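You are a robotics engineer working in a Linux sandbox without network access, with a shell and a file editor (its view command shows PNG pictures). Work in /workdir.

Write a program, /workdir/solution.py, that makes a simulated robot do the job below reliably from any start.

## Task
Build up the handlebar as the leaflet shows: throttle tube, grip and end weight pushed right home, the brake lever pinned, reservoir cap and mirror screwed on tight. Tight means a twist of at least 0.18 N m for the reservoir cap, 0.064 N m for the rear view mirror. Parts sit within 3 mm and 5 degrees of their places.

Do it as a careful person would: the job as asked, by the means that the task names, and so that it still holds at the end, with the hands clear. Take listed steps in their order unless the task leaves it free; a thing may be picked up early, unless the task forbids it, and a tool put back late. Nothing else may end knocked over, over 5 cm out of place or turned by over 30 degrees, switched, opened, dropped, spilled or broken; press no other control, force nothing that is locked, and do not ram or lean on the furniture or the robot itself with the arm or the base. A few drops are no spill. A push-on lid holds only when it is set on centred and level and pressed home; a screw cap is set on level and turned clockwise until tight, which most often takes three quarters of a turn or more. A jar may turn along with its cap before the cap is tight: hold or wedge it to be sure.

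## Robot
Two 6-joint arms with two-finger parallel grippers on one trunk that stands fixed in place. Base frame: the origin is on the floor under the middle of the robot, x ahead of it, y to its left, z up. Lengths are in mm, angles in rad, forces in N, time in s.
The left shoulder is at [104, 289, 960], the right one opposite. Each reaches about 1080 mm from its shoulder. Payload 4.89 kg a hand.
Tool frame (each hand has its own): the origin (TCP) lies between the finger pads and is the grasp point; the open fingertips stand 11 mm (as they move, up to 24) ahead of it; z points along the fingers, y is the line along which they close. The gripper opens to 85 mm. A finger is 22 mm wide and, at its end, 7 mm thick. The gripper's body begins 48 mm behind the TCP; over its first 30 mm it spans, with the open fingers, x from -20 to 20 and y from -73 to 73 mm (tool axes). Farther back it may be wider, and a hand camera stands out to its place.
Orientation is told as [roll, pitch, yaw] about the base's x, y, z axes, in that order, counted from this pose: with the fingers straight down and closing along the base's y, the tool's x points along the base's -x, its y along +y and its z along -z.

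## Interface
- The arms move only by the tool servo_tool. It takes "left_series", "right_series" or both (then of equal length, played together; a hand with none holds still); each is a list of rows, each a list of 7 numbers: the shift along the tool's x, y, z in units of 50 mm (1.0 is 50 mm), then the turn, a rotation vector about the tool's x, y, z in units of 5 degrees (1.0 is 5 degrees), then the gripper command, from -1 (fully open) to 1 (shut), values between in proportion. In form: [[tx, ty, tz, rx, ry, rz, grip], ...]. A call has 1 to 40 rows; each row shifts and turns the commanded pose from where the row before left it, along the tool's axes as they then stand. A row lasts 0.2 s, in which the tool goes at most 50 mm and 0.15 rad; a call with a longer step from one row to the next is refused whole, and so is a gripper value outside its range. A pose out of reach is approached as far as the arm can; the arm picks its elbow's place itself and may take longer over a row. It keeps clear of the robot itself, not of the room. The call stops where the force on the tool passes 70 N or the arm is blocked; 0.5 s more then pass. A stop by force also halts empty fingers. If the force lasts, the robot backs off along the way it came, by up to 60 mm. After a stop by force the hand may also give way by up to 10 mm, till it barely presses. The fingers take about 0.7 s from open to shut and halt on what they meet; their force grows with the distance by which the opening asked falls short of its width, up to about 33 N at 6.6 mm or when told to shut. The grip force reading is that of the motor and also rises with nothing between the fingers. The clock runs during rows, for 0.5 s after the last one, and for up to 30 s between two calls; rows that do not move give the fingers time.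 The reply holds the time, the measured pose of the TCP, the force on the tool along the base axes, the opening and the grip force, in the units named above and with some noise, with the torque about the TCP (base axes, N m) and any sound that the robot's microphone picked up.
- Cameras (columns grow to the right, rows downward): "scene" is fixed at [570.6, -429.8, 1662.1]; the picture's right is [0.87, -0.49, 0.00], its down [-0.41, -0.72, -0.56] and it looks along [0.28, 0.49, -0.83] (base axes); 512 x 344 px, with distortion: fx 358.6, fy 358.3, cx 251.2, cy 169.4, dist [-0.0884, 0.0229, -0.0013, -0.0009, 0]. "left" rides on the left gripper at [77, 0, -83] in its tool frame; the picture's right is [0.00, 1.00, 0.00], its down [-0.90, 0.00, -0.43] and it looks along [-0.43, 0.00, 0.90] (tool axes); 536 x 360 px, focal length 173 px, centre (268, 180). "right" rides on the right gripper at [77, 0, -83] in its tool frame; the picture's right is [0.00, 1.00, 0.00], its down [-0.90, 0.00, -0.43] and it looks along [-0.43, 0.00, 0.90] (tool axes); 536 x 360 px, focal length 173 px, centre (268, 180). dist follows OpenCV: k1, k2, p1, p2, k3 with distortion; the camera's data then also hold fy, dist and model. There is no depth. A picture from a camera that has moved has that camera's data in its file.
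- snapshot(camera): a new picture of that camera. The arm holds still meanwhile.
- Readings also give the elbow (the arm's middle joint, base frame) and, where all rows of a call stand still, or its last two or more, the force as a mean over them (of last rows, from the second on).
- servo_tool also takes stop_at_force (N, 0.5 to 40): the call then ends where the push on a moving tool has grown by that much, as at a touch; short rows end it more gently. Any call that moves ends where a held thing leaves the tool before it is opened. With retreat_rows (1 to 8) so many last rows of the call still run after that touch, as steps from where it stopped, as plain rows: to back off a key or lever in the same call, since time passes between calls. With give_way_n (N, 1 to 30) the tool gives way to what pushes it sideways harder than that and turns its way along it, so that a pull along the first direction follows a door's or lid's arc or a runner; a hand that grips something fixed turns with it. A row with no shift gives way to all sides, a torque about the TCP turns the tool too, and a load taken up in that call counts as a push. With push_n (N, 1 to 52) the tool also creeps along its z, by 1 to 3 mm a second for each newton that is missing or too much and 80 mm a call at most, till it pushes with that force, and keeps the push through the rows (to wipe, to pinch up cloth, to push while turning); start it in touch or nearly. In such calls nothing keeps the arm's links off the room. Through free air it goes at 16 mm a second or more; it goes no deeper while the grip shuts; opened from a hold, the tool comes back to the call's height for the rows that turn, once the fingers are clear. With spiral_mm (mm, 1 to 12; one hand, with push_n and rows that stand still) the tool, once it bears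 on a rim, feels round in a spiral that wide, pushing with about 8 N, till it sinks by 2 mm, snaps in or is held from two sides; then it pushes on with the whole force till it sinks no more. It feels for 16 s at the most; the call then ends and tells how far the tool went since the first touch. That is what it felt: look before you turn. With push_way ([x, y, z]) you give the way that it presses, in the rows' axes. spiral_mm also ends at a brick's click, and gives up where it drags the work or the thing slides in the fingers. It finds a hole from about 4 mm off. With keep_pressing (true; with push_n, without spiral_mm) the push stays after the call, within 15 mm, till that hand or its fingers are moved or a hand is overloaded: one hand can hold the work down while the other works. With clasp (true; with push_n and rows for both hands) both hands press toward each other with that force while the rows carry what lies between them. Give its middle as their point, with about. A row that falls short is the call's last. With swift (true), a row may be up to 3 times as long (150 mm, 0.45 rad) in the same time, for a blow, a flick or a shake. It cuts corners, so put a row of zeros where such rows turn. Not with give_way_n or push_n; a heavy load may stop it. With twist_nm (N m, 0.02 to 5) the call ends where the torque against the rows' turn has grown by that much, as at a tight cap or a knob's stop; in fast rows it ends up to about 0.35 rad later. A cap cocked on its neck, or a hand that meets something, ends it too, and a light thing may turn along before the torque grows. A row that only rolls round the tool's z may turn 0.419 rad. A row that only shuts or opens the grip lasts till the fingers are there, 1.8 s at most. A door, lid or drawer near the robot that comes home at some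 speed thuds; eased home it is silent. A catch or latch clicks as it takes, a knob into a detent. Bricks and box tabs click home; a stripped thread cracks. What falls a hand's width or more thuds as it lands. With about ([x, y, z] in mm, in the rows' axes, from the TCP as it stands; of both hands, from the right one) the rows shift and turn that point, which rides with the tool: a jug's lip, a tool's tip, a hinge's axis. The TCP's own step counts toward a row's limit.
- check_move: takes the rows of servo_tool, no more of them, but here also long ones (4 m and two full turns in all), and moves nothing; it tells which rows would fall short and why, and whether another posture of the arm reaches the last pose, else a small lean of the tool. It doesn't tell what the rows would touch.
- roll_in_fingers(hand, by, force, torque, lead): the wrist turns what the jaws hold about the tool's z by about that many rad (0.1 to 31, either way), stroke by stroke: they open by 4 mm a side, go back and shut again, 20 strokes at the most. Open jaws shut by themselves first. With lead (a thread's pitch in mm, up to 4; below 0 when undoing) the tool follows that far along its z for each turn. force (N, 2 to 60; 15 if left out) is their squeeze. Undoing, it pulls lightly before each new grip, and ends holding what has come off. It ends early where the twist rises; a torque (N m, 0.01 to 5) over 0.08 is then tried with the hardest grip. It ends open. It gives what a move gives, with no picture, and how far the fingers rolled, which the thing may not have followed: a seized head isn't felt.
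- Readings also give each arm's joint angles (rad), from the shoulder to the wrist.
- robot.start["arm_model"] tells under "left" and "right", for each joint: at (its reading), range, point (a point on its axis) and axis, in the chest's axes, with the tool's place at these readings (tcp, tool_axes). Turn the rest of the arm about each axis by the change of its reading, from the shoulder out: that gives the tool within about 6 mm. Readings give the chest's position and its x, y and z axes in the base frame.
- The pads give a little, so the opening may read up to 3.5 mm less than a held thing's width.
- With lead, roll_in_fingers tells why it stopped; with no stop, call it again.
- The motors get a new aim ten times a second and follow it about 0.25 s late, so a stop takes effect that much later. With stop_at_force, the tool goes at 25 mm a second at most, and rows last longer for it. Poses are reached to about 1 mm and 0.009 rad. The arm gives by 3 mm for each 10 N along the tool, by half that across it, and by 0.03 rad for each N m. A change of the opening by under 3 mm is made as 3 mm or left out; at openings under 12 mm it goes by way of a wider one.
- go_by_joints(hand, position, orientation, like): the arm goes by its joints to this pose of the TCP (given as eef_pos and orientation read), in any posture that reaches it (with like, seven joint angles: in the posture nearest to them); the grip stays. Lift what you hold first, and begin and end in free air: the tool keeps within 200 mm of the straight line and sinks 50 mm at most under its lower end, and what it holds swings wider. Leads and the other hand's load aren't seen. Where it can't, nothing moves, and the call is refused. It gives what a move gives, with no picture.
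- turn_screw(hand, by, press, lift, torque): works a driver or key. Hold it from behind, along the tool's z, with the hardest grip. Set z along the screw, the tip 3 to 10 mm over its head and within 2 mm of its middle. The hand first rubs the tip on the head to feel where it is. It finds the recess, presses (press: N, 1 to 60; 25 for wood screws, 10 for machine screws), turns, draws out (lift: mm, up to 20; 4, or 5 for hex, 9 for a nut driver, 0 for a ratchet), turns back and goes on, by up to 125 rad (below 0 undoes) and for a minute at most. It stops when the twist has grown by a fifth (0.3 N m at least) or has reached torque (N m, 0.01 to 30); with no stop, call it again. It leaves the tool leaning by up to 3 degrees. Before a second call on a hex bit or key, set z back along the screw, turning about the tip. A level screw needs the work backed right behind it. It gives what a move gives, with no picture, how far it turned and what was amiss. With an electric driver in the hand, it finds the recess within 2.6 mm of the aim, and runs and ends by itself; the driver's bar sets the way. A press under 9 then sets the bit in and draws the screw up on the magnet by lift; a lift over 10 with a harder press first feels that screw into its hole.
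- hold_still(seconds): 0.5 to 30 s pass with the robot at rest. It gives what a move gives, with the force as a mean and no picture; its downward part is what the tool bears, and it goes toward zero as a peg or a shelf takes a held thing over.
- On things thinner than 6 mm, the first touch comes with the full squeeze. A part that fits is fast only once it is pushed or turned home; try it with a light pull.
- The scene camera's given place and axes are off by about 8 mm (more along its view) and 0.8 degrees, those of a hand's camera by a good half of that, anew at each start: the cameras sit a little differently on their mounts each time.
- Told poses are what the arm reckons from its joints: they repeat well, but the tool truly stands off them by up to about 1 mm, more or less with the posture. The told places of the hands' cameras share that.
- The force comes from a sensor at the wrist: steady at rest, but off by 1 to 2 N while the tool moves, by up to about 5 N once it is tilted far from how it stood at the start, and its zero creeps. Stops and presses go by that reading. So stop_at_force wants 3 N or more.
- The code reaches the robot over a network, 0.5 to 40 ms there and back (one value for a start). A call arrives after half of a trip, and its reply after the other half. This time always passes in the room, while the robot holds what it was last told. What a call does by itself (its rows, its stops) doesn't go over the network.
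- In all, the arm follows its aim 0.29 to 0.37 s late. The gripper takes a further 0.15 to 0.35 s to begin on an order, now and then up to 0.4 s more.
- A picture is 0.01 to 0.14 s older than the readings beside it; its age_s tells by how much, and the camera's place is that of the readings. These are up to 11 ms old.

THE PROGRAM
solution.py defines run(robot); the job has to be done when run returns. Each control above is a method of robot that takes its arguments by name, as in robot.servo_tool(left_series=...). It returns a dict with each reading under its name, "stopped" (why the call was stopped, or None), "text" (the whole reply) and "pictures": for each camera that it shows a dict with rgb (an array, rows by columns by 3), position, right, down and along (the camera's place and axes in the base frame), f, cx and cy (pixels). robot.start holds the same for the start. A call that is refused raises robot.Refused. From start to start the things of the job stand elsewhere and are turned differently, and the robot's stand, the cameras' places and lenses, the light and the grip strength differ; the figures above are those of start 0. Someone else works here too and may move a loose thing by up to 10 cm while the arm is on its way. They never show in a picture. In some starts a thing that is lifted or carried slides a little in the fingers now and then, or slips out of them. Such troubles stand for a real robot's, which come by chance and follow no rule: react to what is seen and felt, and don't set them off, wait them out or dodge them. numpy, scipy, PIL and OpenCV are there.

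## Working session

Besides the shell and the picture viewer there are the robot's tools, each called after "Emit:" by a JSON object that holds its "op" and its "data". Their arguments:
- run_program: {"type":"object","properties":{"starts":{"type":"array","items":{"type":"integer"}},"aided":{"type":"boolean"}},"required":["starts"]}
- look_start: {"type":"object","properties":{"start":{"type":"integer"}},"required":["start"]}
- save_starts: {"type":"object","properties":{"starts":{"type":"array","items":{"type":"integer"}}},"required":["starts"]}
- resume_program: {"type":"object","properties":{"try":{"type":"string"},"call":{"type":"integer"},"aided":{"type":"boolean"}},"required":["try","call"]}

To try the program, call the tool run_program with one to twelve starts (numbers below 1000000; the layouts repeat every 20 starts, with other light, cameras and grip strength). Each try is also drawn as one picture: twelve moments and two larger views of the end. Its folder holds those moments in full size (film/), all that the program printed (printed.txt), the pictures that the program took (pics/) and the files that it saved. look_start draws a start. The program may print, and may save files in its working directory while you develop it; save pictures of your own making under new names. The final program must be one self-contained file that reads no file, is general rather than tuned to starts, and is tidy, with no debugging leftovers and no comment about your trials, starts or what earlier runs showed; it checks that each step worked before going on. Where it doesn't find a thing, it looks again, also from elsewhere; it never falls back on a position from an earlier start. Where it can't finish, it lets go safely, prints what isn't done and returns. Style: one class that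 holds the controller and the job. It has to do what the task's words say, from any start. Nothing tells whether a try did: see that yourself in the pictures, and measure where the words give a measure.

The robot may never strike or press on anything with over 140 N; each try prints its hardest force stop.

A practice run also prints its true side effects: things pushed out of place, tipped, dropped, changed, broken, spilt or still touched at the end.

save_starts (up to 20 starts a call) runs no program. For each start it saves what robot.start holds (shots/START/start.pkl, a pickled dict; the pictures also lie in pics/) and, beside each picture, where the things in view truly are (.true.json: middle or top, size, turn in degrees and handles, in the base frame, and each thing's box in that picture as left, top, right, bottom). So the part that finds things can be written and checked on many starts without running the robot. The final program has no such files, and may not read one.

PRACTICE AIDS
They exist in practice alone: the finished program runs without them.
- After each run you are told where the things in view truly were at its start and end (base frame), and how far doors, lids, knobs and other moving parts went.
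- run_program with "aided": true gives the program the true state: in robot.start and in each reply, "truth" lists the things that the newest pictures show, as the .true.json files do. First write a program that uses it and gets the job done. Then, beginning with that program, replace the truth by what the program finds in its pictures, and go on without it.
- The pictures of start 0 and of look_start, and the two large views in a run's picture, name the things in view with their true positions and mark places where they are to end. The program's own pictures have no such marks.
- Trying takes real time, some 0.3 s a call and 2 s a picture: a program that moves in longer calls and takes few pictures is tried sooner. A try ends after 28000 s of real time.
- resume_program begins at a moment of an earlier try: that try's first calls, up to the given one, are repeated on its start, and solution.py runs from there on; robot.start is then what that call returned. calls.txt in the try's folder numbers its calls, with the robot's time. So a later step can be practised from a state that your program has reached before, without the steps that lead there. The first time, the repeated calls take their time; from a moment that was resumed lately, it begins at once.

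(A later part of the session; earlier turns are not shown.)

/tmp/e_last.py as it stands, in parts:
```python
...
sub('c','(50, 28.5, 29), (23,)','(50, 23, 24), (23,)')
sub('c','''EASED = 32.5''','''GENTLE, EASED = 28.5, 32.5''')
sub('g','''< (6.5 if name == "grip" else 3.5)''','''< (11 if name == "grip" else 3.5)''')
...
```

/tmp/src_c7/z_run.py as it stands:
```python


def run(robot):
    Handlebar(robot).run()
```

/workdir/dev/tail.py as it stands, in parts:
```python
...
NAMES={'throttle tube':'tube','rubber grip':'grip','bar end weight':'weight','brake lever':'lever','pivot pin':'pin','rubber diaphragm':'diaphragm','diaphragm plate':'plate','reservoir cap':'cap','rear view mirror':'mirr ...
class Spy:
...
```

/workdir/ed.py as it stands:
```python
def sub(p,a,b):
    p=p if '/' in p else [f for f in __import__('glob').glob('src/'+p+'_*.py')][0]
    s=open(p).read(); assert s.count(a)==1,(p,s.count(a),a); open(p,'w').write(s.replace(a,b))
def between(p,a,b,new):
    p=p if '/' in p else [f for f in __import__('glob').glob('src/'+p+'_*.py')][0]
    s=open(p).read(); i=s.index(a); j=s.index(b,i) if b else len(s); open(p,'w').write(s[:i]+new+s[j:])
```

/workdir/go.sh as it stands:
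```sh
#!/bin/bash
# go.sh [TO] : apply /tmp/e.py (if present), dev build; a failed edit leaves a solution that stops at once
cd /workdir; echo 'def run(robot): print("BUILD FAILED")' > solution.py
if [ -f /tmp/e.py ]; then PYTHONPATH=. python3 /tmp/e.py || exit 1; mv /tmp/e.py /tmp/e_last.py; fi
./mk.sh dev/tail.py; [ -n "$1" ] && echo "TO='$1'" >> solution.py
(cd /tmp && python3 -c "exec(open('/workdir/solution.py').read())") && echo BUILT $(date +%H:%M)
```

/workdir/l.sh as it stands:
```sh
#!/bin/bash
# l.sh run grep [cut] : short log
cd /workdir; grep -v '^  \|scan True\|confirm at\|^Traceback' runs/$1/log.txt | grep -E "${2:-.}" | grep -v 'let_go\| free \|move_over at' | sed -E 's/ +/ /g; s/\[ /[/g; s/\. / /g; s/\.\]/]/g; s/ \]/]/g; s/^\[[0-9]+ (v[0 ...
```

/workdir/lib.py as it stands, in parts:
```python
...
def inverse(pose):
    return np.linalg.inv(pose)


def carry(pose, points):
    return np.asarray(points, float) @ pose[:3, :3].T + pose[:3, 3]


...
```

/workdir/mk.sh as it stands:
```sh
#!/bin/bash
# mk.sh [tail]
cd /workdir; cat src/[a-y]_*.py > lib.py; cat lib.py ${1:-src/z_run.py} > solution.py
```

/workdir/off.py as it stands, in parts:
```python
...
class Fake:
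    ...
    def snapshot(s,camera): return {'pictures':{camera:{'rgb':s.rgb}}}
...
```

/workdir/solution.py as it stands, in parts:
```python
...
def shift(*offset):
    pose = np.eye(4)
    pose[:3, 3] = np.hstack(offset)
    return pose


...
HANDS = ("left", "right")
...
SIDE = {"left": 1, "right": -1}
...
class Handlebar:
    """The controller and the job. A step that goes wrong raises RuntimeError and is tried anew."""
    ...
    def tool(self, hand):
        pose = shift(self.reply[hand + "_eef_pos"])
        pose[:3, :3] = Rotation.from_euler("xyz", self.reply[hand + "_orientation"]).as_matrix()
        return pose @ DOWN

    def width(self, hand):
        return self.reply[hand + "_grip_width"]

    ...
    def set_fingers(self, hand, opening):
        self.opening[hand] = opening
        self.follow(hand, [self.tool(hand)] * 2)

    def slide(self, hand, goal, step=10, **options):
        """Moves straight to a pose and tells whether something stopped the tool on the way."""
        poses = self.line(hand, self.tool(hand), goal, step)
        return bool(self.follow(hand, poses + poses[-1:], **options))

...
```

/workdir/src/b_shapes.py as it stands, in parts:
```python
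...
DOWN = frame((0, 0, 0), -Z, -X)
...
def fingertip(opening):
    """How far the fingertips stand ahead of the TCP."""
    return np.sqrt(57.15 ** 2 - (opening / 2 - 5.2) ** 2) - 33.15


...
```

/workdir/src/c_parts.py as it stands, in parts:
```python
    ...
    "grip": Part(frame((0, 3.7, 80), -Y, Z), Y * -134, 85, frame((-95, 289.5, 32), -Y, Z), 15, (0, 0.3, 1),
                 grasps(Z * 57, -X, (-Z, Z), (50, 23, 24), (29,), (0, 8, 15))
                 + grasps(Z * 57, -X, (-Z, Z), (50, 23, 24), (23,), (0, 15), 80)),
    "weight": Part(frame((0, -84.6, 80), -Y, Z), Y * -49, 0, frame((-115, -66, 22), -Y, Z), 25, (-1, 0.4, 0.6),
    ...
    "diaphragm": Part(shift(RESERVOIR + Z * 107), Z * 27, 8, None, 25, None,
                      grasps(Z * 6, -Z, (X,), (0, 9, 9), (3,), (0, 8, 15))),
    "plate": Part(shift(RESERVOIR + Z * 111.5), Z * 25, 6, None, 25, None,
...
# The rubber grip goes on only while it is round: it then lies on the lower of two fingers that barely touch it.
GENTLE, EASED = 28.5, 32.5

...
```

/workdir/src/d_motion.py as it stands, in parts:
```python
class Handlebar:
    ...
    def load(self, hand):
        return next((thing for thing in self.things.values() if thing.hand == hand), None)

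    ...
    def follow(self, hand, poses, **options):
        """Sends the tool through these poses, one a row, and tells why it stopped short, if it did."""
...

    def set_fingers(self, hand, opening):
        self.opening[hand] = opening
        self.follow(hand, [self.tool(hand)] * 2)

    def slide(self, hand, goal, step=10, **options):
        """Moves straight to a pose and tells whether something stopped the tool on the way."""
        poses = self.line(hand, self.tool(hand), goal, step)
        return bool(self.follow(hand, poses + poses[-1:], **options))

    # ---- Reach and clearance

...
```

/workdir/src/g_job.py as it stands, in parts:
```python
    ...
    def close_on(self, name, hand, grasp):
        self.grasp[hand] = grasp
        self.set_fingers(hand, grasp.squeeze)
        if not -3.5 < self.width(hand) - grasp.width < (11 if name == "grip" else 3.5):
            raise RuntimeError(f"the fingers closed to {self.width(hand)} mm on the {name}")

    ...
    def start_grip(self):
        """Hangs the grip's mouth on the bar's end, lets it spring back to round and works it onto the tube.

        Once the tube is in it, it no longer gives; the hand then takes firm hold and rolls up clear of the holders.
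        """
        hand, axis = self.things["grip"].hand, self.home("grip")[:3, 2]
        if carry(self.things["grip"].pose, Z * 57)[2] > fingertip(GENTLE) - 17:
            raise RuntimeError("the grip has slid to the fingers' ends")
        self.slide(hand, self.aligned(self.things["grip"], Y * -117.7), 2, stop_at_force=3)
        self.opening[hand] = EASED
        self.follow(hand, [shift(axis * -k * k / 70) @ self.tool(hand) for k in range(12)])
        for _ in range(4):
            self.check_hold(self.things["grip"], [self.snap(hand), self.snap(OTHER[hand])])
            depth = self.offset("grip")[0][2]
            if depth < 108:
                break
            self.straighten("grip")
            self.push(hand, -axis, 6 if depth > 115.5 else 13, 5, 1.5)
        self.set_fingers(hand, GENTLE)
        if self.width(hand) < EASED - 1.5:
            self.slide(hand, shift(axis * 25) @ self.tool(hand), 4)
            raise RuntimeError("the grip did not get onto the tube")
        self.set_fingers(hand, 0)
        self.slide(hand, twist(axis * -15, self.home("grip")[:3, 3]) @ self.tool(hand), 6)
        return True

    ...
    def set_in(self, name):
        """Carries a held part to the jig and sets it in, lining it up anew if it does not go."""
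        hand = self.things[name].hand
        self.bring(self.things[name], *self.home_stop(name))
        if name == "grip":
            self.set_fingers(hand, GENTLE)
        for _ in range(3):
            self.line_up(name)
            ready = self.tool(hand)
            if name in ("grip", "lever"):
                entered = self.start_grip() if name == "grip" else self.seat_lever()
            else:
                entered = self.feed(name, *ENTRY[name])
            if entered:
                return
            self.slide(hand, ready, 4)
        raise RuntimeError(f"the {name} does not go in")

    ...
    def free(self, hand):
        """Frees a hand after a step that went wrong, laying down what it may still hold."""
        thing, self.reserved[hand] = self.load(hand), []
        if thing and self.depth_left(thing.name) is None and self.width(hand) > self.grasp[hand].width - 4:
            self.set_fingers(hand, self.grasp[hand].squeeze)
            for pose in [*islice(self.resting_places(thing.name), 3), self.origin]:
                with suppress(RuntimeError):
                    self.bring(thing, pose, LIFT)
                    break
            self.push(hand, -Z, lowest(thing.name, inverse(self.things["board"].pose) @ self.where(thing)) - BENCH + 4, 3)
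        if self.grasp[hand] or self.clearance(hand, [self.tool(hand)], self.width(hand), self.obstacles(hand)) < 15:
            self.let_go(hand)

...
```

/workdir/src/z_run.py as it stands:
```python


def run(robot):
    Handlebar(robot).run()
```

Emit:
{"op": "run_program", "data": {"starts": [22,8,10], "aided": true}}

```text
start 22: the program ran to its end; ended at 1078 s after 439 calls; force stops 0; side effects: none; picture: runs/057_start22/film.png
truly, at the start (base frame, mm): throttle tube middle [709.0, -387.0, 782.0], turned -38.0 degrees; rubber grip middle [709.0, 101.0, 786.0], turned -120.0 degrees; bar end weight middle [689.0, -226.0, 776.0], turned -92.0 degrees; brake lever middle [911.0, -365.0, 770.0], turned -90.0 degrees; pivot pin middle [972.0, -292.0, 756.0], turned -57.0 degrees; rubber diaphragm middle [792.0, 83.0, 760.0], turned 144.0 degrees; diaphragm plate middle [802.0, 273.0, 745.0], turned -21.0 degrees; reservoir cap middle [870.0, 125.0, 763.0], turned -131.0 degrees; rear view mirror middle [929.0, 165.0, 835.0], turned -90.0 degrees; handlebar middle [819.0, -104.0, 812.0], turned -90.0 degrees
truly, at the end (base frame, mm): rubber grip middle [803.0, -185.0, 833.0], turned 171.0 degrees; bar end weight middle [803.0, -244.0, 833.0], turned 90.0 degrees; brake lever middle [854.0, -149.0, 832.0], turned -90.0 degrees; pivot pin middle [843.0, -79.0, 839.0], turned -46.0 degrees; reservoir cap middle [847.0, -19.0, 871.0], turned -153.0 degrees; rear view mirror middle [803.0, -50.0, 937.0], turned -90.0 degrees

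start 8: the program ran to its end; ended at 1436 s after 741 calls; force stops 0; side effects: none; picture: runs/057_start8/film.png
truly, at the start (base frame, mm): throttle tube middle [709.0, -288.0, 782.0], turned -40.0 degrees; rubber grip middle [709.0, 200.0, 786.0], turned -119.0 degrees; bar end weight middle [689.0, -126.0, 776.0], turned -93.0 degrees; brake lever middle [911.0, -265.0, 770.0], turned -90.0 degrees; pivot pin middle [976.0, -170.0, 756.0], turned 6.0 degrees; rubber diaphragm middle [823.0, 374.0, 746.0], turned 80.0 degrees; diaphragm plate middle [645.0, 134.0, 759.0], turned -64.0 degrees; reservoir cap middle [850.0, 238.0, 763.0], turned -58.0 degrees; rear view mirror middle [929.0, 265.0, 835.0], turned -90.0 degrees; handlebar middle [819.0, -4.0, 812.0], turned -90.0 degrees; handlebar board middle [804.0, -30.0, 761.0], turned -90.0 degrees
truly, at the end (base frame, mm): rubber grip middle [804.0, -86.0, 833.0], turned 0.0 degrees; bar end weight middle [804.0, -144.0, 833.0], turned 90.0 degrees; brake lever middle [855.0, -50.0, 832.0], turned -90.0 degrees; pivot pin middle [844.0, 20.0, 839.0], turned 16.0 degrees; rubber diaphragm middle [723.0, 227.0, 771.0], turned -2.0 degrees; diaphragm plate middle [645.0, 134.0, 759.0], turned -64.0 degrees; reservoir cap middle [850.0, 238.0, 763.0], turned -58.0 degrees; rear view mirror middle [929.0, 265.0, 835.0], turned -90.0 degrees
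Trying anew: the grip is not in the right hand.
Trying anew: the fingers closed to 4.8 mm on the diaphragm.
Trying anew: the fingers closed to 1.5 mm on the diaphragm.
Trying anew: the fingers closed to 4.0 mm on the diaphragm.
Trying anew: the diaphragm is not in the left hand.
Trying anew: the diaphragm is not in the left hand.
Trying anew: the fingers closed to 2.0 mm on the diaphragm.
Trying anew: the fingers closed to 1.2 mm on the diaphragm.
Trying anew: no hand can take the diaphragm as it lies.
Trying anew: the diaphragm is nowhere to be seen.
Trying anew: no hand can take the diaphragm as it lies.
Stopped: the diaphragm is not in its place. Not done: diaphragm, plate, cap, mirror.

start 10: the program ran to its end; ended at 1235 s after 511 calls; force stops 0; side effects: none; picture: runs/057_start10/film.png
truly, at the start (base frame, mm): throttle tube middle [709.0, -288.0, 782.0], turned -35.0 degrees; rubber grip middle [709.0, 200.0, 786.0], turned -120.0 degrees; bar end weight middle [689.0, -126.0, 776.0], turned -92.0 degrees; brake lever middle [911.0, -265.0, 770.0], turned -90.0 degrees; pivot pin middle [1009.0, -123.0, 746.0], turned 82.0 degrees; rubber diaphragm middle [886.0, 373.0, 746.0], turned 59.0 degrees; diaphragm plate middle [879.0, 256.0, 759.0], turned -79.0 degrees; reservoir cap middle [843.0, 186.0, 763.0], turned -77.0 degrees; rear view mirror middle [929.0, 265.0, 835.0], turned -90.0 degrees; handlebar middle [819.0, -4.0, 812.0], turned -90.0 degrees
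truly, at the end (base frame, mm): rubber grip middle [803.0, -85.0, 833.0], turned 180.0 degrees; bar end weight middle [803.0, -144.0, 833.0], turned 90.0 degrees; brake lever middle [854.0, -49.0, 832.0], turned -91.0 degrees; pivot pin middle [843.0, 20.0, 839.0], turned -2.0 degrees; reservoir cap middle [848.0, 80.0, 871.0], turned -105.0 degrees; rear view mirror middle [804.0, 49.0, 937.0], turned -90.0 degrees
Trying anew: the fingers closed to 4.1 mm on the diaphragm.
Trying anew: the fingers closed to 4.9 mm on the diaphragm.
Trying anew: the fingers closed to 3.5 mm on the diaphragm.
```

```bash
cd /workdir; ./l.sh 057_start8 'diaphragm' 150 | head -40;  ./l.sh 057_start10 'diaphragm' 150 | head -20; ./l.sh 057_start22 'diaphragm' 150 | head -20
```

```text
v150 diaphragm locate at [19.5 405.2 -7.7] tilt 0 s.80/68,.68/67,.78/67 ERR [0.4 0.2 0.8] tilt 0
v153 diaphragm take FAILED the fingers closed to 4.8 mm on the diaphragm at [19.5 404.9 -7.7] tilt 0 s.80/69,.69/67,.77/68,.81/62,.80/68,.76/66
v156 diaphragm locate at [19.7 405.1 -7.6] tilt 0 s.79/70,.69/68,.81/68 ERR [0.6 1.1 0.9] tilt 0
v159 diaphragm take FAILED the fingers closed to 1.5 mm on the diaphragm at [19.7 404.8 -7.6] tilt 0 s.81/68,.69/68,.76/68,.83/60,.75/69,.77/68
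v162 diaphragm locate at [20 405 -7.7] tilt 0 s.81/69,.68/67,.80/68 ERR [-0.1 0 0.8] tilt 0
v165 diaphragm take FAILED the fingers closed to 4.0 mm on the diaphragm at [20 404.8 -7.7] tilt 0 s.79/71,.70/67,.78/67,.80/61,.79/70,.77/65
v168 diaphragm locate at [20.2 404.9 -7.6] tilt 0 s.80/68,.66/68,.82/68 ERR [0 0.9 0.9] tilt 0
v171 diaphragm take at [20.1 404.8 -7.5] tilt 0 s.78/68,.67/68,.78/68,.81/60,.78/71,.77/66 l w10.5 F[-0.4 -0.1 2.3]
v172 diaphragm hold FAILED the diaphragm is not in the left hand at [18.1 402.5 -4.7] tilt 1 s.85/69 ERR [-1 -0.5 3.8] tilt 0
v175 diaphragm locate at [19.6 403 -7.7] tilt 0 s.81/69,.72/66,.81/66 ERR [0.5 0 0.9] tilt 0
v178 diaphragm take at [19.4 403.5 -7.7] tilt 0 s.82/68,.71/66,.79/65,.82/59,.77/71,.80/66 l w6.8 F[0.4 0.2 0.6]
v179 diaphragm hold FAILED the diaphragm is not in the left hand at [19.1 403 -4.4] tilt 1 s.84/67 ERR [-2 0 4.1] tilt 0
v182 diaphragm locate at [20.7 403.7 -7.8] tilt 0 s.79/67,.68/66,.81/66 ERR [-0.4 0.7 0.7] tilt 0
v185 diaphragm take FAILED the fingers closed to 2.0 mm on the diaphragm at [20.8 403.4 -7.8] tilt 0 s.81/68,.70/66,.77/68,.82/60,.76/71,.77/67
v188 diaphragm locate at [20.7 403.9 -7.7] tilt 0 s.82/71,.72/67,.81/69 ERR [0.6 0.9 0.9] tilt 0
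v191 diaphragm take FAILED the fingers closed to 1.2 mm on the diaphragm at [20.6 403.7 -7.6] tilt 0 s.83/71,.73/67,.80/69,.83/61,.79/70,.78/68
v203 diaphragm scan False
v217 diaphragm locate at [242.7 -195.3 13.8] tilt 0 s.33/13,.41/18,.51/14 ERR [546.6 -704.3 -308.7] tilt 0
v217 diaphragm move_over FAILED no hand can take the diaphragm as it lies at [242.7 -195.3 13.8] tilt 0 s.33/13,.41/18,.51/14 ERR [546.6 -704.3 -308.7
v229 diaphragm scan False
v245 diaphragm scan False
v245 diaphragm locate FAILED the diaphragm is nowhere to be seen
v245 diaphragm free
v245 diaphragm free
v261 diaphragm scan False
v268 diaphragm locate at [-80.3 258 17.5] tilt 68 s.64/55,.75/57,.65/48 ERR [0.5 0.1 1] tilt 69
v268 diaphragm move_over FAILED no hand can take the diaphragm as it lies at [-80.3 258 17.5] tilt 68 s.64/55,.75/57,.65/48 ERR [0.5 0.1 1] tilt 69
== diaphragm cpu 85
v92 diaphragm locate at [82.7 402.6 -7.6] tilt 0 s.84/66,.65/68,.77/64 ERR [-0.1 -0.2 0.7] tilt 0
v95 diaphragm take FAILED the fingers closed to 4.1 mm on the diaphragm at [82.8 402.4 -7.6] tilt 0 s.82/64,.64/68,.77/66,.83/61,.79/71,.75/64
v98 diaphragm locate at [82.7 402.3 -7.7] tilt 0 s.81/67,.62/68,.77/67 ERR [-0.1 0.4 0.6] tilt 0
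v101 diaphragm take FAILED the fingers closed to 4.9 mm on the diaphragm at [82.7 402.2 -7.7] tilt 0 s.80/68,.60/68,.76/68,.83/63,.76/70,.76/65
v104 diaphragm locate at [82.5 402.4 -7.8] tilt 0 s.82/66,.63/68,.73/68 ERR [-0.3 0.6 0.5] tilt 0
v107 diaphragm take FAILED the fingers closed to 3.5 mm on the diaphragm at [82.6 402.2 -7.8] tilt 0 s.81/68,.60/68,.73/70,.82/62,.73/74,.76/66
v110 diaphragm locate at [82.9 402.3 -7.8] tilt 0 s.82/65,.63/68,.73/65 ERR [0.1 -0.5 0.5] tilt 0
v113 diaphragm take at [82.8 402.7 -7.6] tilt 0 s.76/69,.64/68,.75/70,.81/63,.78/69,.77/66 l w8.7 F[-0.9 -0.1 2.3]
v114 diaphragm hold at [82.7 402.2 32.9] tilt 0 s.78/67 l w8.7 F[-0.7 -0.3 0] ERR [-0.1 -0.6 1.2] tilt 0
v116 diaphragm hold off [-1.1 -0.5 25.9] 0.5 s.43/68,.56/44 l w8.7 F[-0.8 -0.6 0.5] ERR [0.2 0.2 0.8] tilt 0
v116 diaphragm line_up off [-0.5 -0.4 26.9] 0.3 s.43/68,.56/44 l w8.7 F[-0.5 -0.2 1]
v116 diaphragm push False off [0.4 0.1 0.4] 0.4 s.43/68,.56/44 l w8.7 F[-2.1 -0.3 6]
v116 diaphragm feed True off [0.4 0.1 0.4] 0.4 s.43/68,.56/44 l w8.7 F[-2.1 -0.3 6]
v119 diaphragm locate off [1.2 0.3 -0.8] 0.1 s.83/44,.67/58,.75/21 ERR [-0.2 -0 0] tilt 0
== diaphragm cpu 26
v83 diaphragm locate at [-12.3 212.6 5.2] tilt 0 s.73/68,.82/64,.67/64 ERR [-0.2 0.5 0.5] tilt 0
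v86 diaphragm take off [-54.3 102.8 -106.3] 0.1 s.73/67,.85/65,.67/63,.77/63,.62/73,.56/71 r w9.1 F[0.2 0.3 0.8]
v87 diaphragm hold off [-53.5 103.5 -66.4] 0.1 s.66/69 r w9.1 F[0.7 0.1 -0.3] ERR [1 0.6 2] tilt 1
v89 diaphragm hold off [-1.1 -0.7 26.5] 0.8 s.49/64,.53/33 r w9.1 F[-0.5 0.4 -0.1] ERR [0.7 -0.3 2.3] tilt 1
v89 diaphragm line_up off [-0.5 -0.1 26.3] 0.0 s.49/64,.53/33 r w9.1 F[-0.2 -0.7 0]
v89 diaphragm push False off [0.1 -0.2 0.7] 0.2 s.49/64,.53/33 r w9.1 F[0.7 -0.3 5.3]
v89 diaphragm feed True off [0.1 -0.2 0.7] 0.2 s.49/64,.53/33 r w9.1 F[0.7 -0.3 5.3]
v92 diaphragm locate off [0 -0.7 -0.1] 0.6 s.88/44,.57/58,.68/33 ERR [0 -0.1 1.7] tilt 0
== diaphragm cpu 9
```

```bash
cd /workdir; for r in 8 10 22; do ./l.sh 057_start$r 'grip (take|hold|start|line|loc)' 130 | head -20; done
```

```text
v27 grip locate at [-94.6 231.8 32.8] tilt 90 s.65/136,.73/142,.65/116 ERR [0.3 0.8 1.3] tilt 90
v30 grip take at [-93.3 228.5 33.4] tilt 90 s.68/138,.74/139,.70/119,.58/158,.58/157,.55/151 r w23.5 F[-1 0.2 2.5]
v37 grip line_up off [-0.4 0.1 133.9] 0.1 s.45/101,.48/62 r w29.2 F[-1.8 0.3 2.7]
v39 grip start_grip FAILED the grip is not in the right hand off [-3.3 -4.4 115] 8.7 s.19/121,.33/70 r w32.8 F[-0.9 0.3 3.1] ERR [
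v45 grip locate at [63.2 -160.6 19] tilt 92 s.49/135,.65/136,.44/115 ERR [0.1 -1.5 -0.5] tilt 92
v48 grip take off [-57.4 -55.5 110.3] 10.0 s.46/135,.61/131,.43/116,.55/123,.48/152,.46/159 r w23.5 F[-0.9 0 2.6]
v52 grip locate at [-94.6 234 33] tilt 90 s.68/138,.72/146,.66/118 ERR [0.3 0 0.5] tilt 90
v55 grip take at [-93.6 230.7 33.6] tilt 90 s.68/142,.73/142,.71/122,.61/163,.57/154,.55/149 r w23.5 F[-0.5 -0.7 2.9]
v60 grip line_up off [0.8 -0.3 133.9] 0.2 s.45/99,.63/60 r w28.8 F[-1.5 0 2.1]
v68 grip start_grip True off [0.5 0.8 100.5] 1.5 s.55/100,.59/65 r w34.5 F[-1.1 0.2 2.4]
v71 grip locate off [-0.9 -0.1 0.2] 0.2 s.69/137,.79/125,.71/104 ERR [-1 -0.7 0.4] tilt 90
v27 grip locate at [-94.2 230.5 31.9] tilt 90 s.66/134,.75/139,.71/117 ERR [-0 0.6 0.3] tilt 90
v30 grip take at [-94.4 229.6 33.3] tilt 90 s.70/140,.77/138,.71/119,.68/167,.62/172,.59/153 r w24.1 F[-0.6 -0.2 2.2]
v35 grip line_up off [-0.5 0.1 134.2] 0.4 s.54/112,.42/60 r w29.3 F[-1.9 -2.2 -0.3]
v43 grip start_grip True off [1.7 1.6 97.6] 0.3 s.49/117,.68/76 r w34.5 F[-1.6 -2 -0.1]
v46 grip locate off [-0.9 -0.3 0.2] 0.1 s.78/141,.80/129,.74/107 ERR [-0.6 0.9 0.4] tilt 90
v27 grip locate at [-95.5 230.4 31.7] tilt 90 s.71/133,.74/136,.71/114 ERR [-0.4 0.3 1] tilt 90
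v30 grip take at [-95 229.6 33.8] tilt 90 s.71/134,.74/134,.73/113,.69/162,.69/172,.68/152 r w23.9 F[-0.5 -0.3 2.7]
v35 grip line_up off [-0.5 0.5 133.7] 0.6 s.57/114,.56/44 r w28.9 F[0 0.2 3.9]
v41 grip start_grip True off [1.9 1.2 103.4] 1.8 s.54/118,.67/59 r w34.6 F[0.8 -0.1 1.6]
v44 grip locate off [-1.2 -0.2 0.3] 0.2 s.79/137,.83/128,.72/104 ERR [-0.2 0.1 1.5] tilt 90
```

```bash
cd /workdir; grep 'diaphragm' runs/057_start10/log.txt | sed -n 2,9p | cut -c1-70; python3 - <<'E'
import pickle
for i in (189,191,192,193,194,195,196,200,210):
    d=pickle.load(open(f'runs/057_start8/v{i:03d}.pkl','rb')); r=d['reply']
    T={t['name']:t for t in r['truth'] or []}.get('rubber diaphragm')
    print(i,d['camera'][0],r['time_s'],r['left_grip_width'],r['left_finger_force'],r['left_eef_pos'],T and (T['centre'],T['tilt']))
E
n=$(grep 'diaphragm take FAILED' runs/057_start10/log.txt | head -1 | sed -E 's/^\[([0-9]+).*/\1/'); sed -n "$((n-8)),$((n+3))p" runs/057_start10/calls.txt
```

```text
[256 v93 540s] diaphragm confirm at [ 82.7 402.6  -7.6] tilt 0 s.83/64
[258 v94 543s] diaphragm confirm at [ 82.8 402.5  -7.6] tilt 0 s.83/64
[260 v95 544s] diaphragm confirm at [ 82.8 402.4  -7.6] tilt 0 s.82/64
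[261 v95 547s] diaphragm take FAILED the fingers closed to 4.1 mm on t
[261 v95 547s] diaphragm free at [ 82.8 402.4  -7.6] tilt 0 s.82/64,.6
[263 v95 550s] diaphragm let_go at [ 82.8 402.4  -7.6] tilt 0 s.82/64,
[263 v95 550s] diaphragm free at [ 82.8 402.4  -7.6] tilt 0 s.82/64,.6
[270 v98 566s] diaphragm locate at [ 82.7 402.3  -7.7] tilt 0 s.81/67,
189 l 965.7 0.0 23.7 [824.2, 373.2, 823.5] ([824.0, 372.0, 746.0], 0)
191 l 970.0 0.0 24.5 [824.6, 373.2, 767.9] ([824.0, 372.0, 746.0], 0)
192 l 990.1 1.5 0.0 [837.2, 348.6, 831.6] ([849.0, 353.0, 814.0], 37)
193 l 993.5 1.5 0.0 [868.0, 429.2, 797.3] ([862.0, 426.0, 776.0], 17)
194 l 997.5 1.5 0.0 [880.8, 389.4, 811.9] ([878.0, 375.0, 795.0], 42)
195 l 1003.4 1.5 0.1 [620.7, 249.5, 1090.3] ([617.0, 249.0, 1068.0], 10)
196 l 1005.4 1.5 0.0 [799.7, 280.1, 1089.6] ([810.0, 280.0, 1070.0], 30)
200 r 1028.1 1.5 0.1 [500.2, 479.8, 1100.2] ([500.0, 480.0, 1078.0], 0)
210 r 1094.0 1.2 0.1 [500.3, 480.3, 1099.6] ([500.0, 480.0, 1077.0], 0)
253 532.0 s snapshot
254 536.9 s servo_tool
255 540.2 s servo_tool
256 540.2 s snapshot
257 543.0 s servo_tool
258 543.0 s snapshot
259 544.5 s servo_tool
260 544.5 s snapshot
261 546.7 s servo_tool
262 548.3 s servo_tool
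263 550.2 s servo_tool
264 553.5 s servo_tool
```

```bash
cd /workdir; ./mk.sh dev/tail.py; cat >> solution.py <<'E'
def run(robot):
    h = Handlebar.__new__(Handlebar); h.robot = Spy(robot); h.reply = dict(robot.start); h.opening = {'left': 0, 'right': 85}; h.shoulders = {s: np.array([60, SIDE[s]*420, 960.]) for s in HANDS}
    L = 'left'; t0 = h.tool(L)
    def tz():
        o = robot.snapshot(camera=L); t = [t for t in o['truth'] if 'rubber diaphragm' == t['name']]; return t[0]['centre'][2], t[0]['tilt']
    def fing(w):
        t = h.reply['time_s']; h.set_fingers(L, w); o = [f"{h.reply['time_s'] - t:.1f}s", (h.width(L), h.reply['left_finger_force'])]
        for _ in range(2):
            h.reply.update(robot.hold_still(seconds=0.7)); o.append((h.width(L), h.reply['left_finger_force']))
        return ' '.join(map(str, o)).replace(', ', '/').replace('(', '').replace(')', '')
    for w in (9, 9, 9, 13, 13, 13, 12, 12, 11, 11):
        h.slide(L, t0); a = fing(w)
        h.slide(L, shift(Z * 20) @ t0); z = tz(), h.width(L)
        h.slide(L, t0); b = fing(0)
        h.slide(L, shift(Z * 20) @ t0); print(w, a, z, '|', b, tz())
E
```

```text
(no output)
```

Emit:
{"op": "resume_program", "data": {"try": "057_start10", "call": 260, "aided": true}}

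```text
start 10: the program ran to its end; ended at 688 s after 120 calls; force stops 0; side effects: none; picture: runs/058_start10/film.png
truly, at the start (base frame, mm): throttle tube middle [709.0, -288.0, 782.0], turned -35.0 degrees; rubber grip middle [709.0, 200.0, 786.0], turned -120.0 degrees; bar end weight middle [689.0, -126.0, 776.0], turned -92.0 degrees; brake lever middle [911.0, -265.0, 770.0], turned -90.0 degrees; pivot pin middle [1009.0, -123.0, 746.0], turned 82.0 degrees; rubber diaphragm middle [886.0, 373.0, 746.0], turned 59.0 degrees; diaphragm plate middle [879.0, 256.0, 759.0], turned -79.0 degrees; reservoir cap middle [843.0, 186.0, 763.0], turned -77.0 degrees; rear view mirror middle [929.0, 265.0, 835.0], turned -90.0 degrees; handlebar middle [819.0, -4.0, 812.0], turned -90.0 degrees
truly, at the end (base frame, mm): rubber grip middle [804.0, -86.0, 833.0], turned 180.0 degrees; bar end weight middle [804.0, -145.0, 833.0], turned 89.0 degrees; brake lever middle [855.0, -50.0, 832.0], turned -90.0 degrees; pivot pin middle [844.0, 20.0, 839.0], turned -2.0 degrees; rubber diaphragm middle [886.0, 372.0, 746.0], turned 70.0 degrees; diaphragm plate middle [879.0, 256.0, 759.0], turned -79.0 degrees; reservoir cap middle [843.0, 186.0, 763.0], turned -77.0 degrees; rear view mirror middle [929.0, 265.0, 835.0], turned -90.0 degrees; handlebar middle [819.0, -4.0, 812.0], turned -90.0 degrees; handlebar board middle [804.0, -30.0, 761.0], turned -90.0 degrees; handlebar leaflet middle [1139.0, 0.0, 873.0], turned -96.0 degrees
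9 2.1s 4.1/0.0 9.3/0.0 9.3/0.0 ((766.0, 0), 9.3) | 2.2s 0.0/25.8 0.0/25.5 0.0/25.4 (746.0, 0)
9 2.0s 8.7/0.2 8.7/0.0 8.7/0.1 ((766.0, 0), 8.7) | 1.5s 0.0/2.1 0.0/2.0 0.0/1.9 (746.0, 0)
9 2.3s 3.5/0.0 9.9/0.1 9.9/0.0 ((765.0, 1), 9.9) | 1.5s 0.0/25.1 0.0/25.1 0.0/24.6 (746.0, 0)
13 5.9s 13.6/0.0 13.6/0.0 13.6/0.1 ((762.0, 0), 13.9) | 1.5s 0.0/25.7 0.0/25.6 0.0/26.3 (746.0, 0)
13 1.7s 13.6/0.1 13.6/0.0 13.6/0.2 ((764.0, 1), 13.6) | 1.7s 0.0/25.5 0.0/26.3 0.0/26.3 (746.0, 0)
13 1.5s 13.6/0.1 13.6/0.1 13.6/0.1 ((765.0, 1), 13.6) | 1.9s 0.0/25.7 0.0/25.1 0.0/25.8 (746.0, 0)
12 1.5s 12.5/0.0 12.5/0.0 12.5/0.0 ((764.0, 1), 12.5) | 1.5s 0.0/23.9 0.0/24.5 0.0/24.3 (746.0, 0)
12 1.5s 12.8/0.0 12.8/0.0 12.8/0.1 ((765.0, 2), 12.8) | 2.0s 0.0/24.2 0.0/24.5 0.0/24.4 (746.0, 0)
11 1.7s 11.6/0.0 11.6/0.0 11.6/0.2 ((765.0, 1), 11.6) | 1.5s 0.0/26.3 0.0/25.7 0.0/25.5 (746.0, 0)
11 1.5s 11.6/0.0 11.6/0.1 11.6/0.0 ((765.0, 1), 11.6) | 1.5s 0.0/25.3 0.0/26.1 0.0/26.3 (746.0, 0)
```

```bash
cd /workdir; grep ' grip ' runs/057_start8/log.txt | sed -E 's/ +/ /g; s/\[ /[/g; s/^\[[0-9]+ (v[0-9]+) [0-9]+s\]/\1/' | cut -c1-150 | grep -v 'free\|let_go\|scan' | sed -n 5,14p;  cat t26.py; timeout 200 python3 t26.py 057 2>&1 | tail -20
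```

```text
v30 grip take at [-93.3 228.5 33.4] tilt 90 s.68/138,.74/139,.70/119,.58/158,.58/157,.55/151 r w23.5 F[-1. 0.2 2.5]
v31 grip check_hold at [-93.4 228.2 70.4] tilt 89 s.57/90 r w24.0 F[-0.3 0.1 -0.5] ERR [-0.5 -2.8 1. ] tilt 90
v33 grip check_hold off [-4.3 -8.5 137.4] 0.7 s.51/104,.60/57 r w29.2 F[-1.6 0.6 2.9] ERR [1.7 -3.1 -3.4] tilt 90
v35 grip check_hold off [2.4 -2.8 132.8] 0.4 s.54/102,.20/60 r w29.2 F[-1.2 0.3 2.1] ERR [0.6 -2.7 -2.8] tilt 90
v37 grip check_hold off [0.5 4.9 135.6] 1.4 s.45/101,.48/62 r w29.2 F[-1.1 0.4 2.8] ERR [-2. -2.5 -1.7] tilt 90
v37 grip line_up off [-0.4 0.1 133.9] 0.1 s.45/101,.48/62 r w29.2 F[-1.8 0.3 2.7]
v39 grip check_hold FAILED the grip is not in the right hand off [-3.3 -4.4 115. ] 8.7 s.19/121,.33/70 r w32.8 F[-0.9 0.3 3.1] ERR [-52.5 -7.2 56.2] t
v39 grip start_grip FAILED the grip is not in the right hand off [-3.3 -4.4 115. ] 8.7 s.19/121,.33/70 r w32.8 F[-0.9 0.3 3.1] ERR [-52.5 -7.2 56.2] t
v45 grip locate at [63.2 -160.6 19. ] tilt 92 s.49/135,.65/136,.44/115 ERR [0.1 -1.5 -0.5] tilt 92
v46 grip confirm at [63.3 -160.7 18.9] tilt 92 s.51/137,.64/138,.41/115,.54/123 ERR [0.1 -1.7 -0.6] tilt 92
exec(open('t19.py').read())
for run in sorted(glob.glob(f'runs/{sys.argv[1]}*')):
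    run=run[5:]; out=[]; L=open(f'runs/{run}/log.txt').read().split('\n')
    for l in L:
        if ' grip check_hold off' in l:
            i=int(l.split()[1][1:]); h,v=load(run,i); a=V(h,run,i-1); t=h.things['grip']; h.grasp[t.hand]=PARTS['grip'].grasps[0]
            try: h.check_hold(t,[a,v])
            except RuntimeError: continue
            t=h.things['grip']; off,ask=h.offset('grip'); ax=t.pose[:3,2]; p=t.pose[:3,3]-ax*t.pose[0,3]/ax[0]
            out.append(f"d{off[2]:.0f} ({off[0]:.1f},{off[1]:.1f}) {ask:.0f}° in{fingertip(h.width(t.hand))-p[2]:.0f} w{h.width(t.hand)}")
    print(run,t.hand[0],f'{angle(h.tool(t.hand)[:3,2],-Z):.0f}',' | '.join(out[:6]))
057_start10 r 70 d134 (-1.1,-6.0) 1° in21 w29.3 | d134 (0.4,0.2) 1° in19 w29.3 | d125 (-1.0,-3.5) 12° in5 w32.5 | d117 (0.5,0.3) 1° in4 w32.8 | d111 (0.6,0.6) 1° in4 w32.8 | d98 (1.0,1.5) 1° in4 w34.5
057_start22 r 70 d135 (-1.7,-4.9) 1° in19 w29.3 | d134 (2.1,0.9) 0° in23 w28.9 | d124 (0.0,-4.0) 10° in9 w33.1 | d114 (0.8,0.5) 0° in7 w33.1 | d103 (1.3,1.5) 2° in7 w33.1
057_start8 r 70 d138 (-4.3,-8.1) 1° in15 w29.2 | d133 (2.3,-2.6) 0° in16 w29.2 | d135 (0.8,4.9) 1° in19 w29.2 | d110 (-55.9,-54.8) 10° in4 w46.0 | d131 (-2.6,-2.7) 1° in22 w28.8 | d134 (-0.1,-0.4) 1° in21 w28.8
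```

```bash
cd /workdir; timeout 300 python3 t26.py 052 2>&1 | tail -20; cat > t34.py <<'E'
exec(open('t19.py').read())
for run in sys.argv[1:]:
  out=[]
  for i in range(29,42):
    d=pickle.load(open(f'runs/{run}/v{i:03d}.pkl','rb')); r=d['reply']; t=d['state']['things'].get('grip'); hand=t and t['hand']
    T={NAMES.get(t['name']):t for t in r['truth'] or []}.get('grip')
    if not hand or not T: continue
    P=shift(r[hand+'_eef_pos']); P[:3,:3]=Rotation.from_euler('xyz',r[hand+'_orientation']).as_matrix(); P=P@DOWN
    c=carry(inverse(P),T['centre']); w=r[hand+'_grip_width']
    o=f"({c[0]:.0f},{c[1]:.0f},in{fingertip(w)-c[2]:.0f}) t{T['tilt']} w{w} f{r[hand+'_finger_force']}"
    if not out or out[-1][4:]!=o: out.append(f'v{i} '+o)
  print(run,' | '.join(out))
E
timeout 100 python3 t34.py 057_start{8,10,22} 052_start{2,20,23,37,4} 054_start{21,22,24,6,5}
```

```text
052_start1 r 71 d135 (1.2,1.6) 1° in28 w29.2 | d123 (0.1,-0.8) 7° in17 w32.8 | d116 (0.2,0.3) 1° in16 w32.8 | d103 (1.5,1.3) 1° in14 w32.8
052_start2 r 70 d133 (0.4,-1.8) 0° in28 w28.8 | d123 (-2.4,-6.7) 13° in12 w32.8 | d116 (-1.0,-2.5) 1° in12 w33.2 | d111 (-0.6,-1.7) 1° in9 w33.2 | d99 (-1.1,-2.6) 2° in8 w34.0
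052_start20 l 70 d134 (1.5,-1.0) 1° in28 w28.8 | d117 (-0.5,-1.1) 6° in18 w32.8 | d111 (0.5,0.1) 1° in16 w32.8 | d99 (0.2,-0.3) 2° in16 w32.8
052_start23 r 70 d134 (-1.8,-1.9) 1° in26 w29.0 | d134 (1.0,0.9) 0° in28 w29.0 | d120 (-2.4,-3.8) 7° in17 w32.3 | d114 (-0.5,-0.1) 1° in16 w32.7 | d102 (-0.7,-0.3) 0° in15 w32.7
052_start37 l 71 d135 (0.6,-3.2) 0° in28 w29.1 | d134 (0.3,-0.3) 0° in28 w29.1 | d118 (-1.1,-1.2) 6° in19 w32.5 | d111 (-0.4,-0.0) 1° in18 w32.5 | d98 (-0.1,-0.2) 1° in18 w33.5
052_start4 r 70 d133 (0.6,-0.8) 1° in29 w28.3 | d133 (1.0,2.6) 1° in30 w28.3 | d118 (-0.9,-2.8) 9° in15 w32.9 | d114 (1.6,1.1) 2° in11 w32.9 | d101 (1.2,0.8) 1° in10 w33.1
057_start8 v31 (-1,1,in25) t90 w24.0 f2.7 | v32 (-2,3,in17) t90 w29.2 f1.5 | v33 (-2,3,in18) t90 w29.2 f0.9 | v34 (-2,3,in18) t90 w29.2 f1.1 | v35 (-2,2,in18) t90 w29.2 f0.4 | v36 (-2,2,in18) t90 w29.2 f1.5 | v37 (-2,2,in18) t90 w29.2 f1.3 | v38 (0,-34,in-66) t92 w32.8 f0.1
057_start10 v31 (-3,2,in27) t90 w24.1 f2.6 | v32 (-5,1,in20) t90 w29.3 f1.5 | v33 (-4,1,in20) t90 w29.3 f0.8 | v34 (-5,1,in19) t91 w29.3 f1.1 | v35 (-5,1,in20) t91 w29.3 f1.0 | v36 (-7,0,in5) t94 w32.5 f1.0 | v38 (-8,1,in3) t91 w32.8 f2.4 | v40 (-9,0,in3) t91 w32.8 f2.5
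057_start22 v31 (-2,-2,in24) t90 w23.9 f2.7 | v32 (-2,-1,in22) t89 w29.3 f1.7 | v33 (-2,-1,in21) t89 w29.3 f1.4 | v34 (-2,-1,in21) t89 w28.9 f1.1 | v35 (-2,-1,in21) t89 w29.3 f1.0 | v36 (-2,-0,in8) t93 w33.1 f0.9 | v38 (-2,-0,in6) t90 w33.1 f1.1 | v40 (-3,-0,in5) t91 w33.1 f0.9
052_start2 v31 (-2,0,in28) t90 w28.8 f0.6 | v32 (-2,1,in27) t90 w28.8 f1.1 | v33 (-1,1,in27) t90 w28.8 f0.6 | v34 (-3,0,in12) t94 w32.8 f0.3 | v36 (-4,1,in7) t91 w33.2 f0.8 | v38 (-5,-0,in6) t90 w33.2 f0.9 | v40 (-5,-0,in6) t89 w34.0 f2.3
052_start20 v31 (-1,0,in28) t90 w28.8 f0.7 | v32 (-1,-0,in28) t90 w28.8 f1.1 | v33 (-1,0,in27) t90 w28.8 f0.6 | v34 (-1,0,in17) t92 w32.8 f0.9 | v36 (-2,-0,in15) t90 w32.8 f1.2 | v38 (-2,0,in15) t89 w32.8 f1.4
052_start23 v31 (-3,-1,in28) t90 w29.0 f0.6 | v32 (-3,-0,in27) t90 w29.0 f0.6 | v33 (-3,-0,in27) t90 w29.0 f1.5 | v34 (-3,-0,in27) t90 w29.0 f1.2 | v35 (-3,-0,in27) t90 w29.0 f1.4 | v36 (-7,-0,in15) t92 w32.3 f0.3 | v38 (-8,0,in15) t89 w32.7 f1.3 | v40 (-9,0,in14) t90 w32.7 f1.7
052_start37 v31 (-3,-2,in27) t90 w29.1 f0.9 | v32 (-2,-2,in28) t90 w29.1 f1.1 | v33 (-3,-2,in28) t90 w29.1 f0.8 | v34 (-3,-3,in27) t90 w29.1 f1.3 | v35 (-3,-3,in27) t90 w29.1 f0.8 | v36 (-2,-1,in19) t92 w32.5 f0.7 | v38 (-1,-1,in17) t90 w32.5 f0.8 | v40 (-1,-1,in17) t90 w33.5 f3.8
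052_start4 v31 (-4,-0,in28) t90 w28.1 f0.8 | v32 (-3,-0,in28) t90 w28.3 f1.2 | v33 (-3,0,in27) t90 w28.1 f1.0 | v34 (-3,-0,in28) t90 w28.3 f1.0 | v35 (-3,-0,in28) t90 w28.3 f2.0 | v36 (-6,0,in12) t94 w32.9 f0.6 | v38 (-7,0,in9) t91 w32.9 f1.0 | v40 (-8,-1,in8) t90 w33.1 f1.2
054_start21 v31 (-2,-1,in28) t90 w28.5 f0.9 | v32 (-1,-1,in28) t90 w28.5 f0.7 | v33 (-2,-1,in28) t90 w28.5 f1.3 | v34 (-5,-0,in19) t92 w32.8 f0.7 | v36 (-5,0,in14) t91 w32.8 f0.8 | v38 (-5,-0,in13) t90 w32.8 f0.6
054_start22 v31 (-1,-1,in16) t90 w29.3 f0.7 | v32 (-2,-1,in3) t90 w29.3 f1.2 | v33 (-2,-2,in3) t90 w29.3 f1.1 | v34 (-1,-1,in3) t90 w29.3 f0.8 | v35 (-1,-1,in3) t90 w29.3 f1.3 | v36 (26,-41,in-69) t92 w32.3 f0.1
054_start24 v31 (-5,0,in18) t99 w29.2 f0.6 | v32 (-5,1,in15) t90 w29.6 f1.3 | v33 (-5,1,in15) t90 w29.6 f0.8 | v34 (-7,0,in5) t93 w32.8 f1.0 | v36 (-7,-0,in4) t90 w32.8 f2.1 | v38 (-7,0,in4) t90 w33.1 f1.9 | v40 (-7,1,in3) t91 w34.7 f6.2
054_start6 v31 (-3,-0,in28) t91 w28.3 f1.1 | v32 (-2,1,in28) t90 w28.8 f1.1 | v33 (-3,1,in28) t90 w28.8 f1.0 | v34 (-4,-0,in14) t94 w32.8 f0.2 | v36 (-4,1,in11) t91 w32.8 f0.5 | v38 (-4,0,in10) t91 w32.8 f1.0 | v40 (-5,-0,in11) t91 w34.4 f3.6
054_start5 v31 (-4,-0,in28) t90 w28.3 f0.7 | v32 (-3,-0,in28) t90 w28.9 f1.0 | v33 (-4,0,in28) t90 w28.9 f0.7 | v34 (-6,-0,in12) t94 w32.9 f0.5 | v36 (-7,-0,in7) t91 w33.2 f0.9 | v38 (-7,-0,in7) t90 w33.2 f1.1 | v39 (-7,0,in6) t90 w33.2 f1.1
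```

```bash
cd /workdir; cat > t35.py <<'E'
import pickle,sys,glob
for run in sorted(glob.glob('runs/05[2347]_*')):
  out=[]
  for i in range(1,36):
    try: d=pickle.load(open(f'{run}/v{i:03d}.pkl','rb'))
    except FileNotFoundError: break
    r=d['reply']
    for hand in ('left','right'):
        o=(hand[0],d['state']['opening'][hand],r[hand+'_grip_width'])
        if o[1] and o[:2] not in [x[:2] for x in out]: out.append(o)
  print(run[5:],' '.join(f'{a}{b}:{c}' for a,b,c in out))
E
python3 t35.py
```

```text
052_start1 l85:85.3 r85:85.3 r44:44.1 r50:50.0 r28.5:29.2 r32.5:32.8
052_start2 l85:85.3 r85:85.3 r44:44.4 r50:50.0 r28.5:28.8 r32.5:32.8
052_start20 l85:85.1 r85:85.1 r44:44.0 l50:50.4 l28.5:28.8 l32.5:32.8
052_start23 l85:85.1 r85:85.1 r44:44.6 r50:50.2 r28.5:29.0
052_start37 l85:85.2 r85:85.2 l44:44.0 l50:49.9 l28.5:29.1
052_start4 l85:85.2 r85:85.2 r44:44.4 r50:50.4 r28.5:28.1
053_start16 l63:63.6 r22:21.6 l40:40.4 r40:39.6
054_start21 l85:85.2 r85:85.2 r44:44.0 r50:50.0 r28.5:28.5 r32.5:32.8
054_start22 l85:85.1 r85:85.1 r44:44.1 r50:50.2 r28.5:29.3
054_start24 l85:85.0 r85:85.0 r44:44.1 r50:49.9 r28.5:29.2 r32.5:32.8
054_start5 l85:85.1 r85:85.1 r44:44.5 r50:50.0 r28.5:28.3 r32.5:32.9
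054_start6 l85:85.3 r85:85.3 r44:44.3 r50:50.0 r28.5:28.3 r32.5:32.8
054_start8 l85:85.2 r85:85.2 r44:44.0 r50:50.0 r28.5:29.2
057_start10 l85:85.3 r85:85.3 r44:44.4 r50:49.9 r23:24.1 r28.5:29.3
057_start22 l85:85.1 r85:85.1 r44:44.1 r50:50.2 r23:23.9 r28.5:29.3
057_start8 l85:85.2 r85:85.2 r44:44.0 r50:50.0 r23:24.0 r28.5:29.2
```

```bash
cd /workdir; cat > /tmp/e.py <<'E'
from ed import *
sub('c','(50, 23, 24), (29,)','(50, 27.3, 28), (29,)')
sub('c','(50, 23, 24), (23,)','(50, 27.3, 28), (23,)')
sub('c','''GENTLE, EASED = 28.5, 32.5''','''EASED = 32.5''')
sub('g','''< (11 if name == "grip" else 3.5)''','''< (7.5 if name == "grip" else 3.5)''')
sub('g','''        if name == "grip":
            self.set_fingers(hand, GENTLE)
''','')
sub('g','fingertip(GENTLE) - 17','fingertip(EASED) - 19')
sub('g','self.set_fingers(hand, GENTLE)','self.set_fingers(hand, self.grasp[hand].squeeze)')
sub('c','(0, 9, 9), (3,)','(0, 10.5, 11), (3,)')
between('d','    def set_fingers','    def slide','''    def set_fingers(self, hand, opening):
        """Waits till the fingers are at an opening or press on something; if they stall nearly shut, they get a run-up."""
        for order in (opening, opening, opening or 12, opening, opening):
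            self.opening[hand] = order
            self.follow(hand, [self.tool(hand)] * 2)
            there = opening > 0 and abs(self.width(hand) - opening) < 1.5
            if order == opening and (there or self.reply[hand + "_finger_force"] > 1):
                return

''')
E
./go.sh weight
```

```text
BUILT 02:52
```

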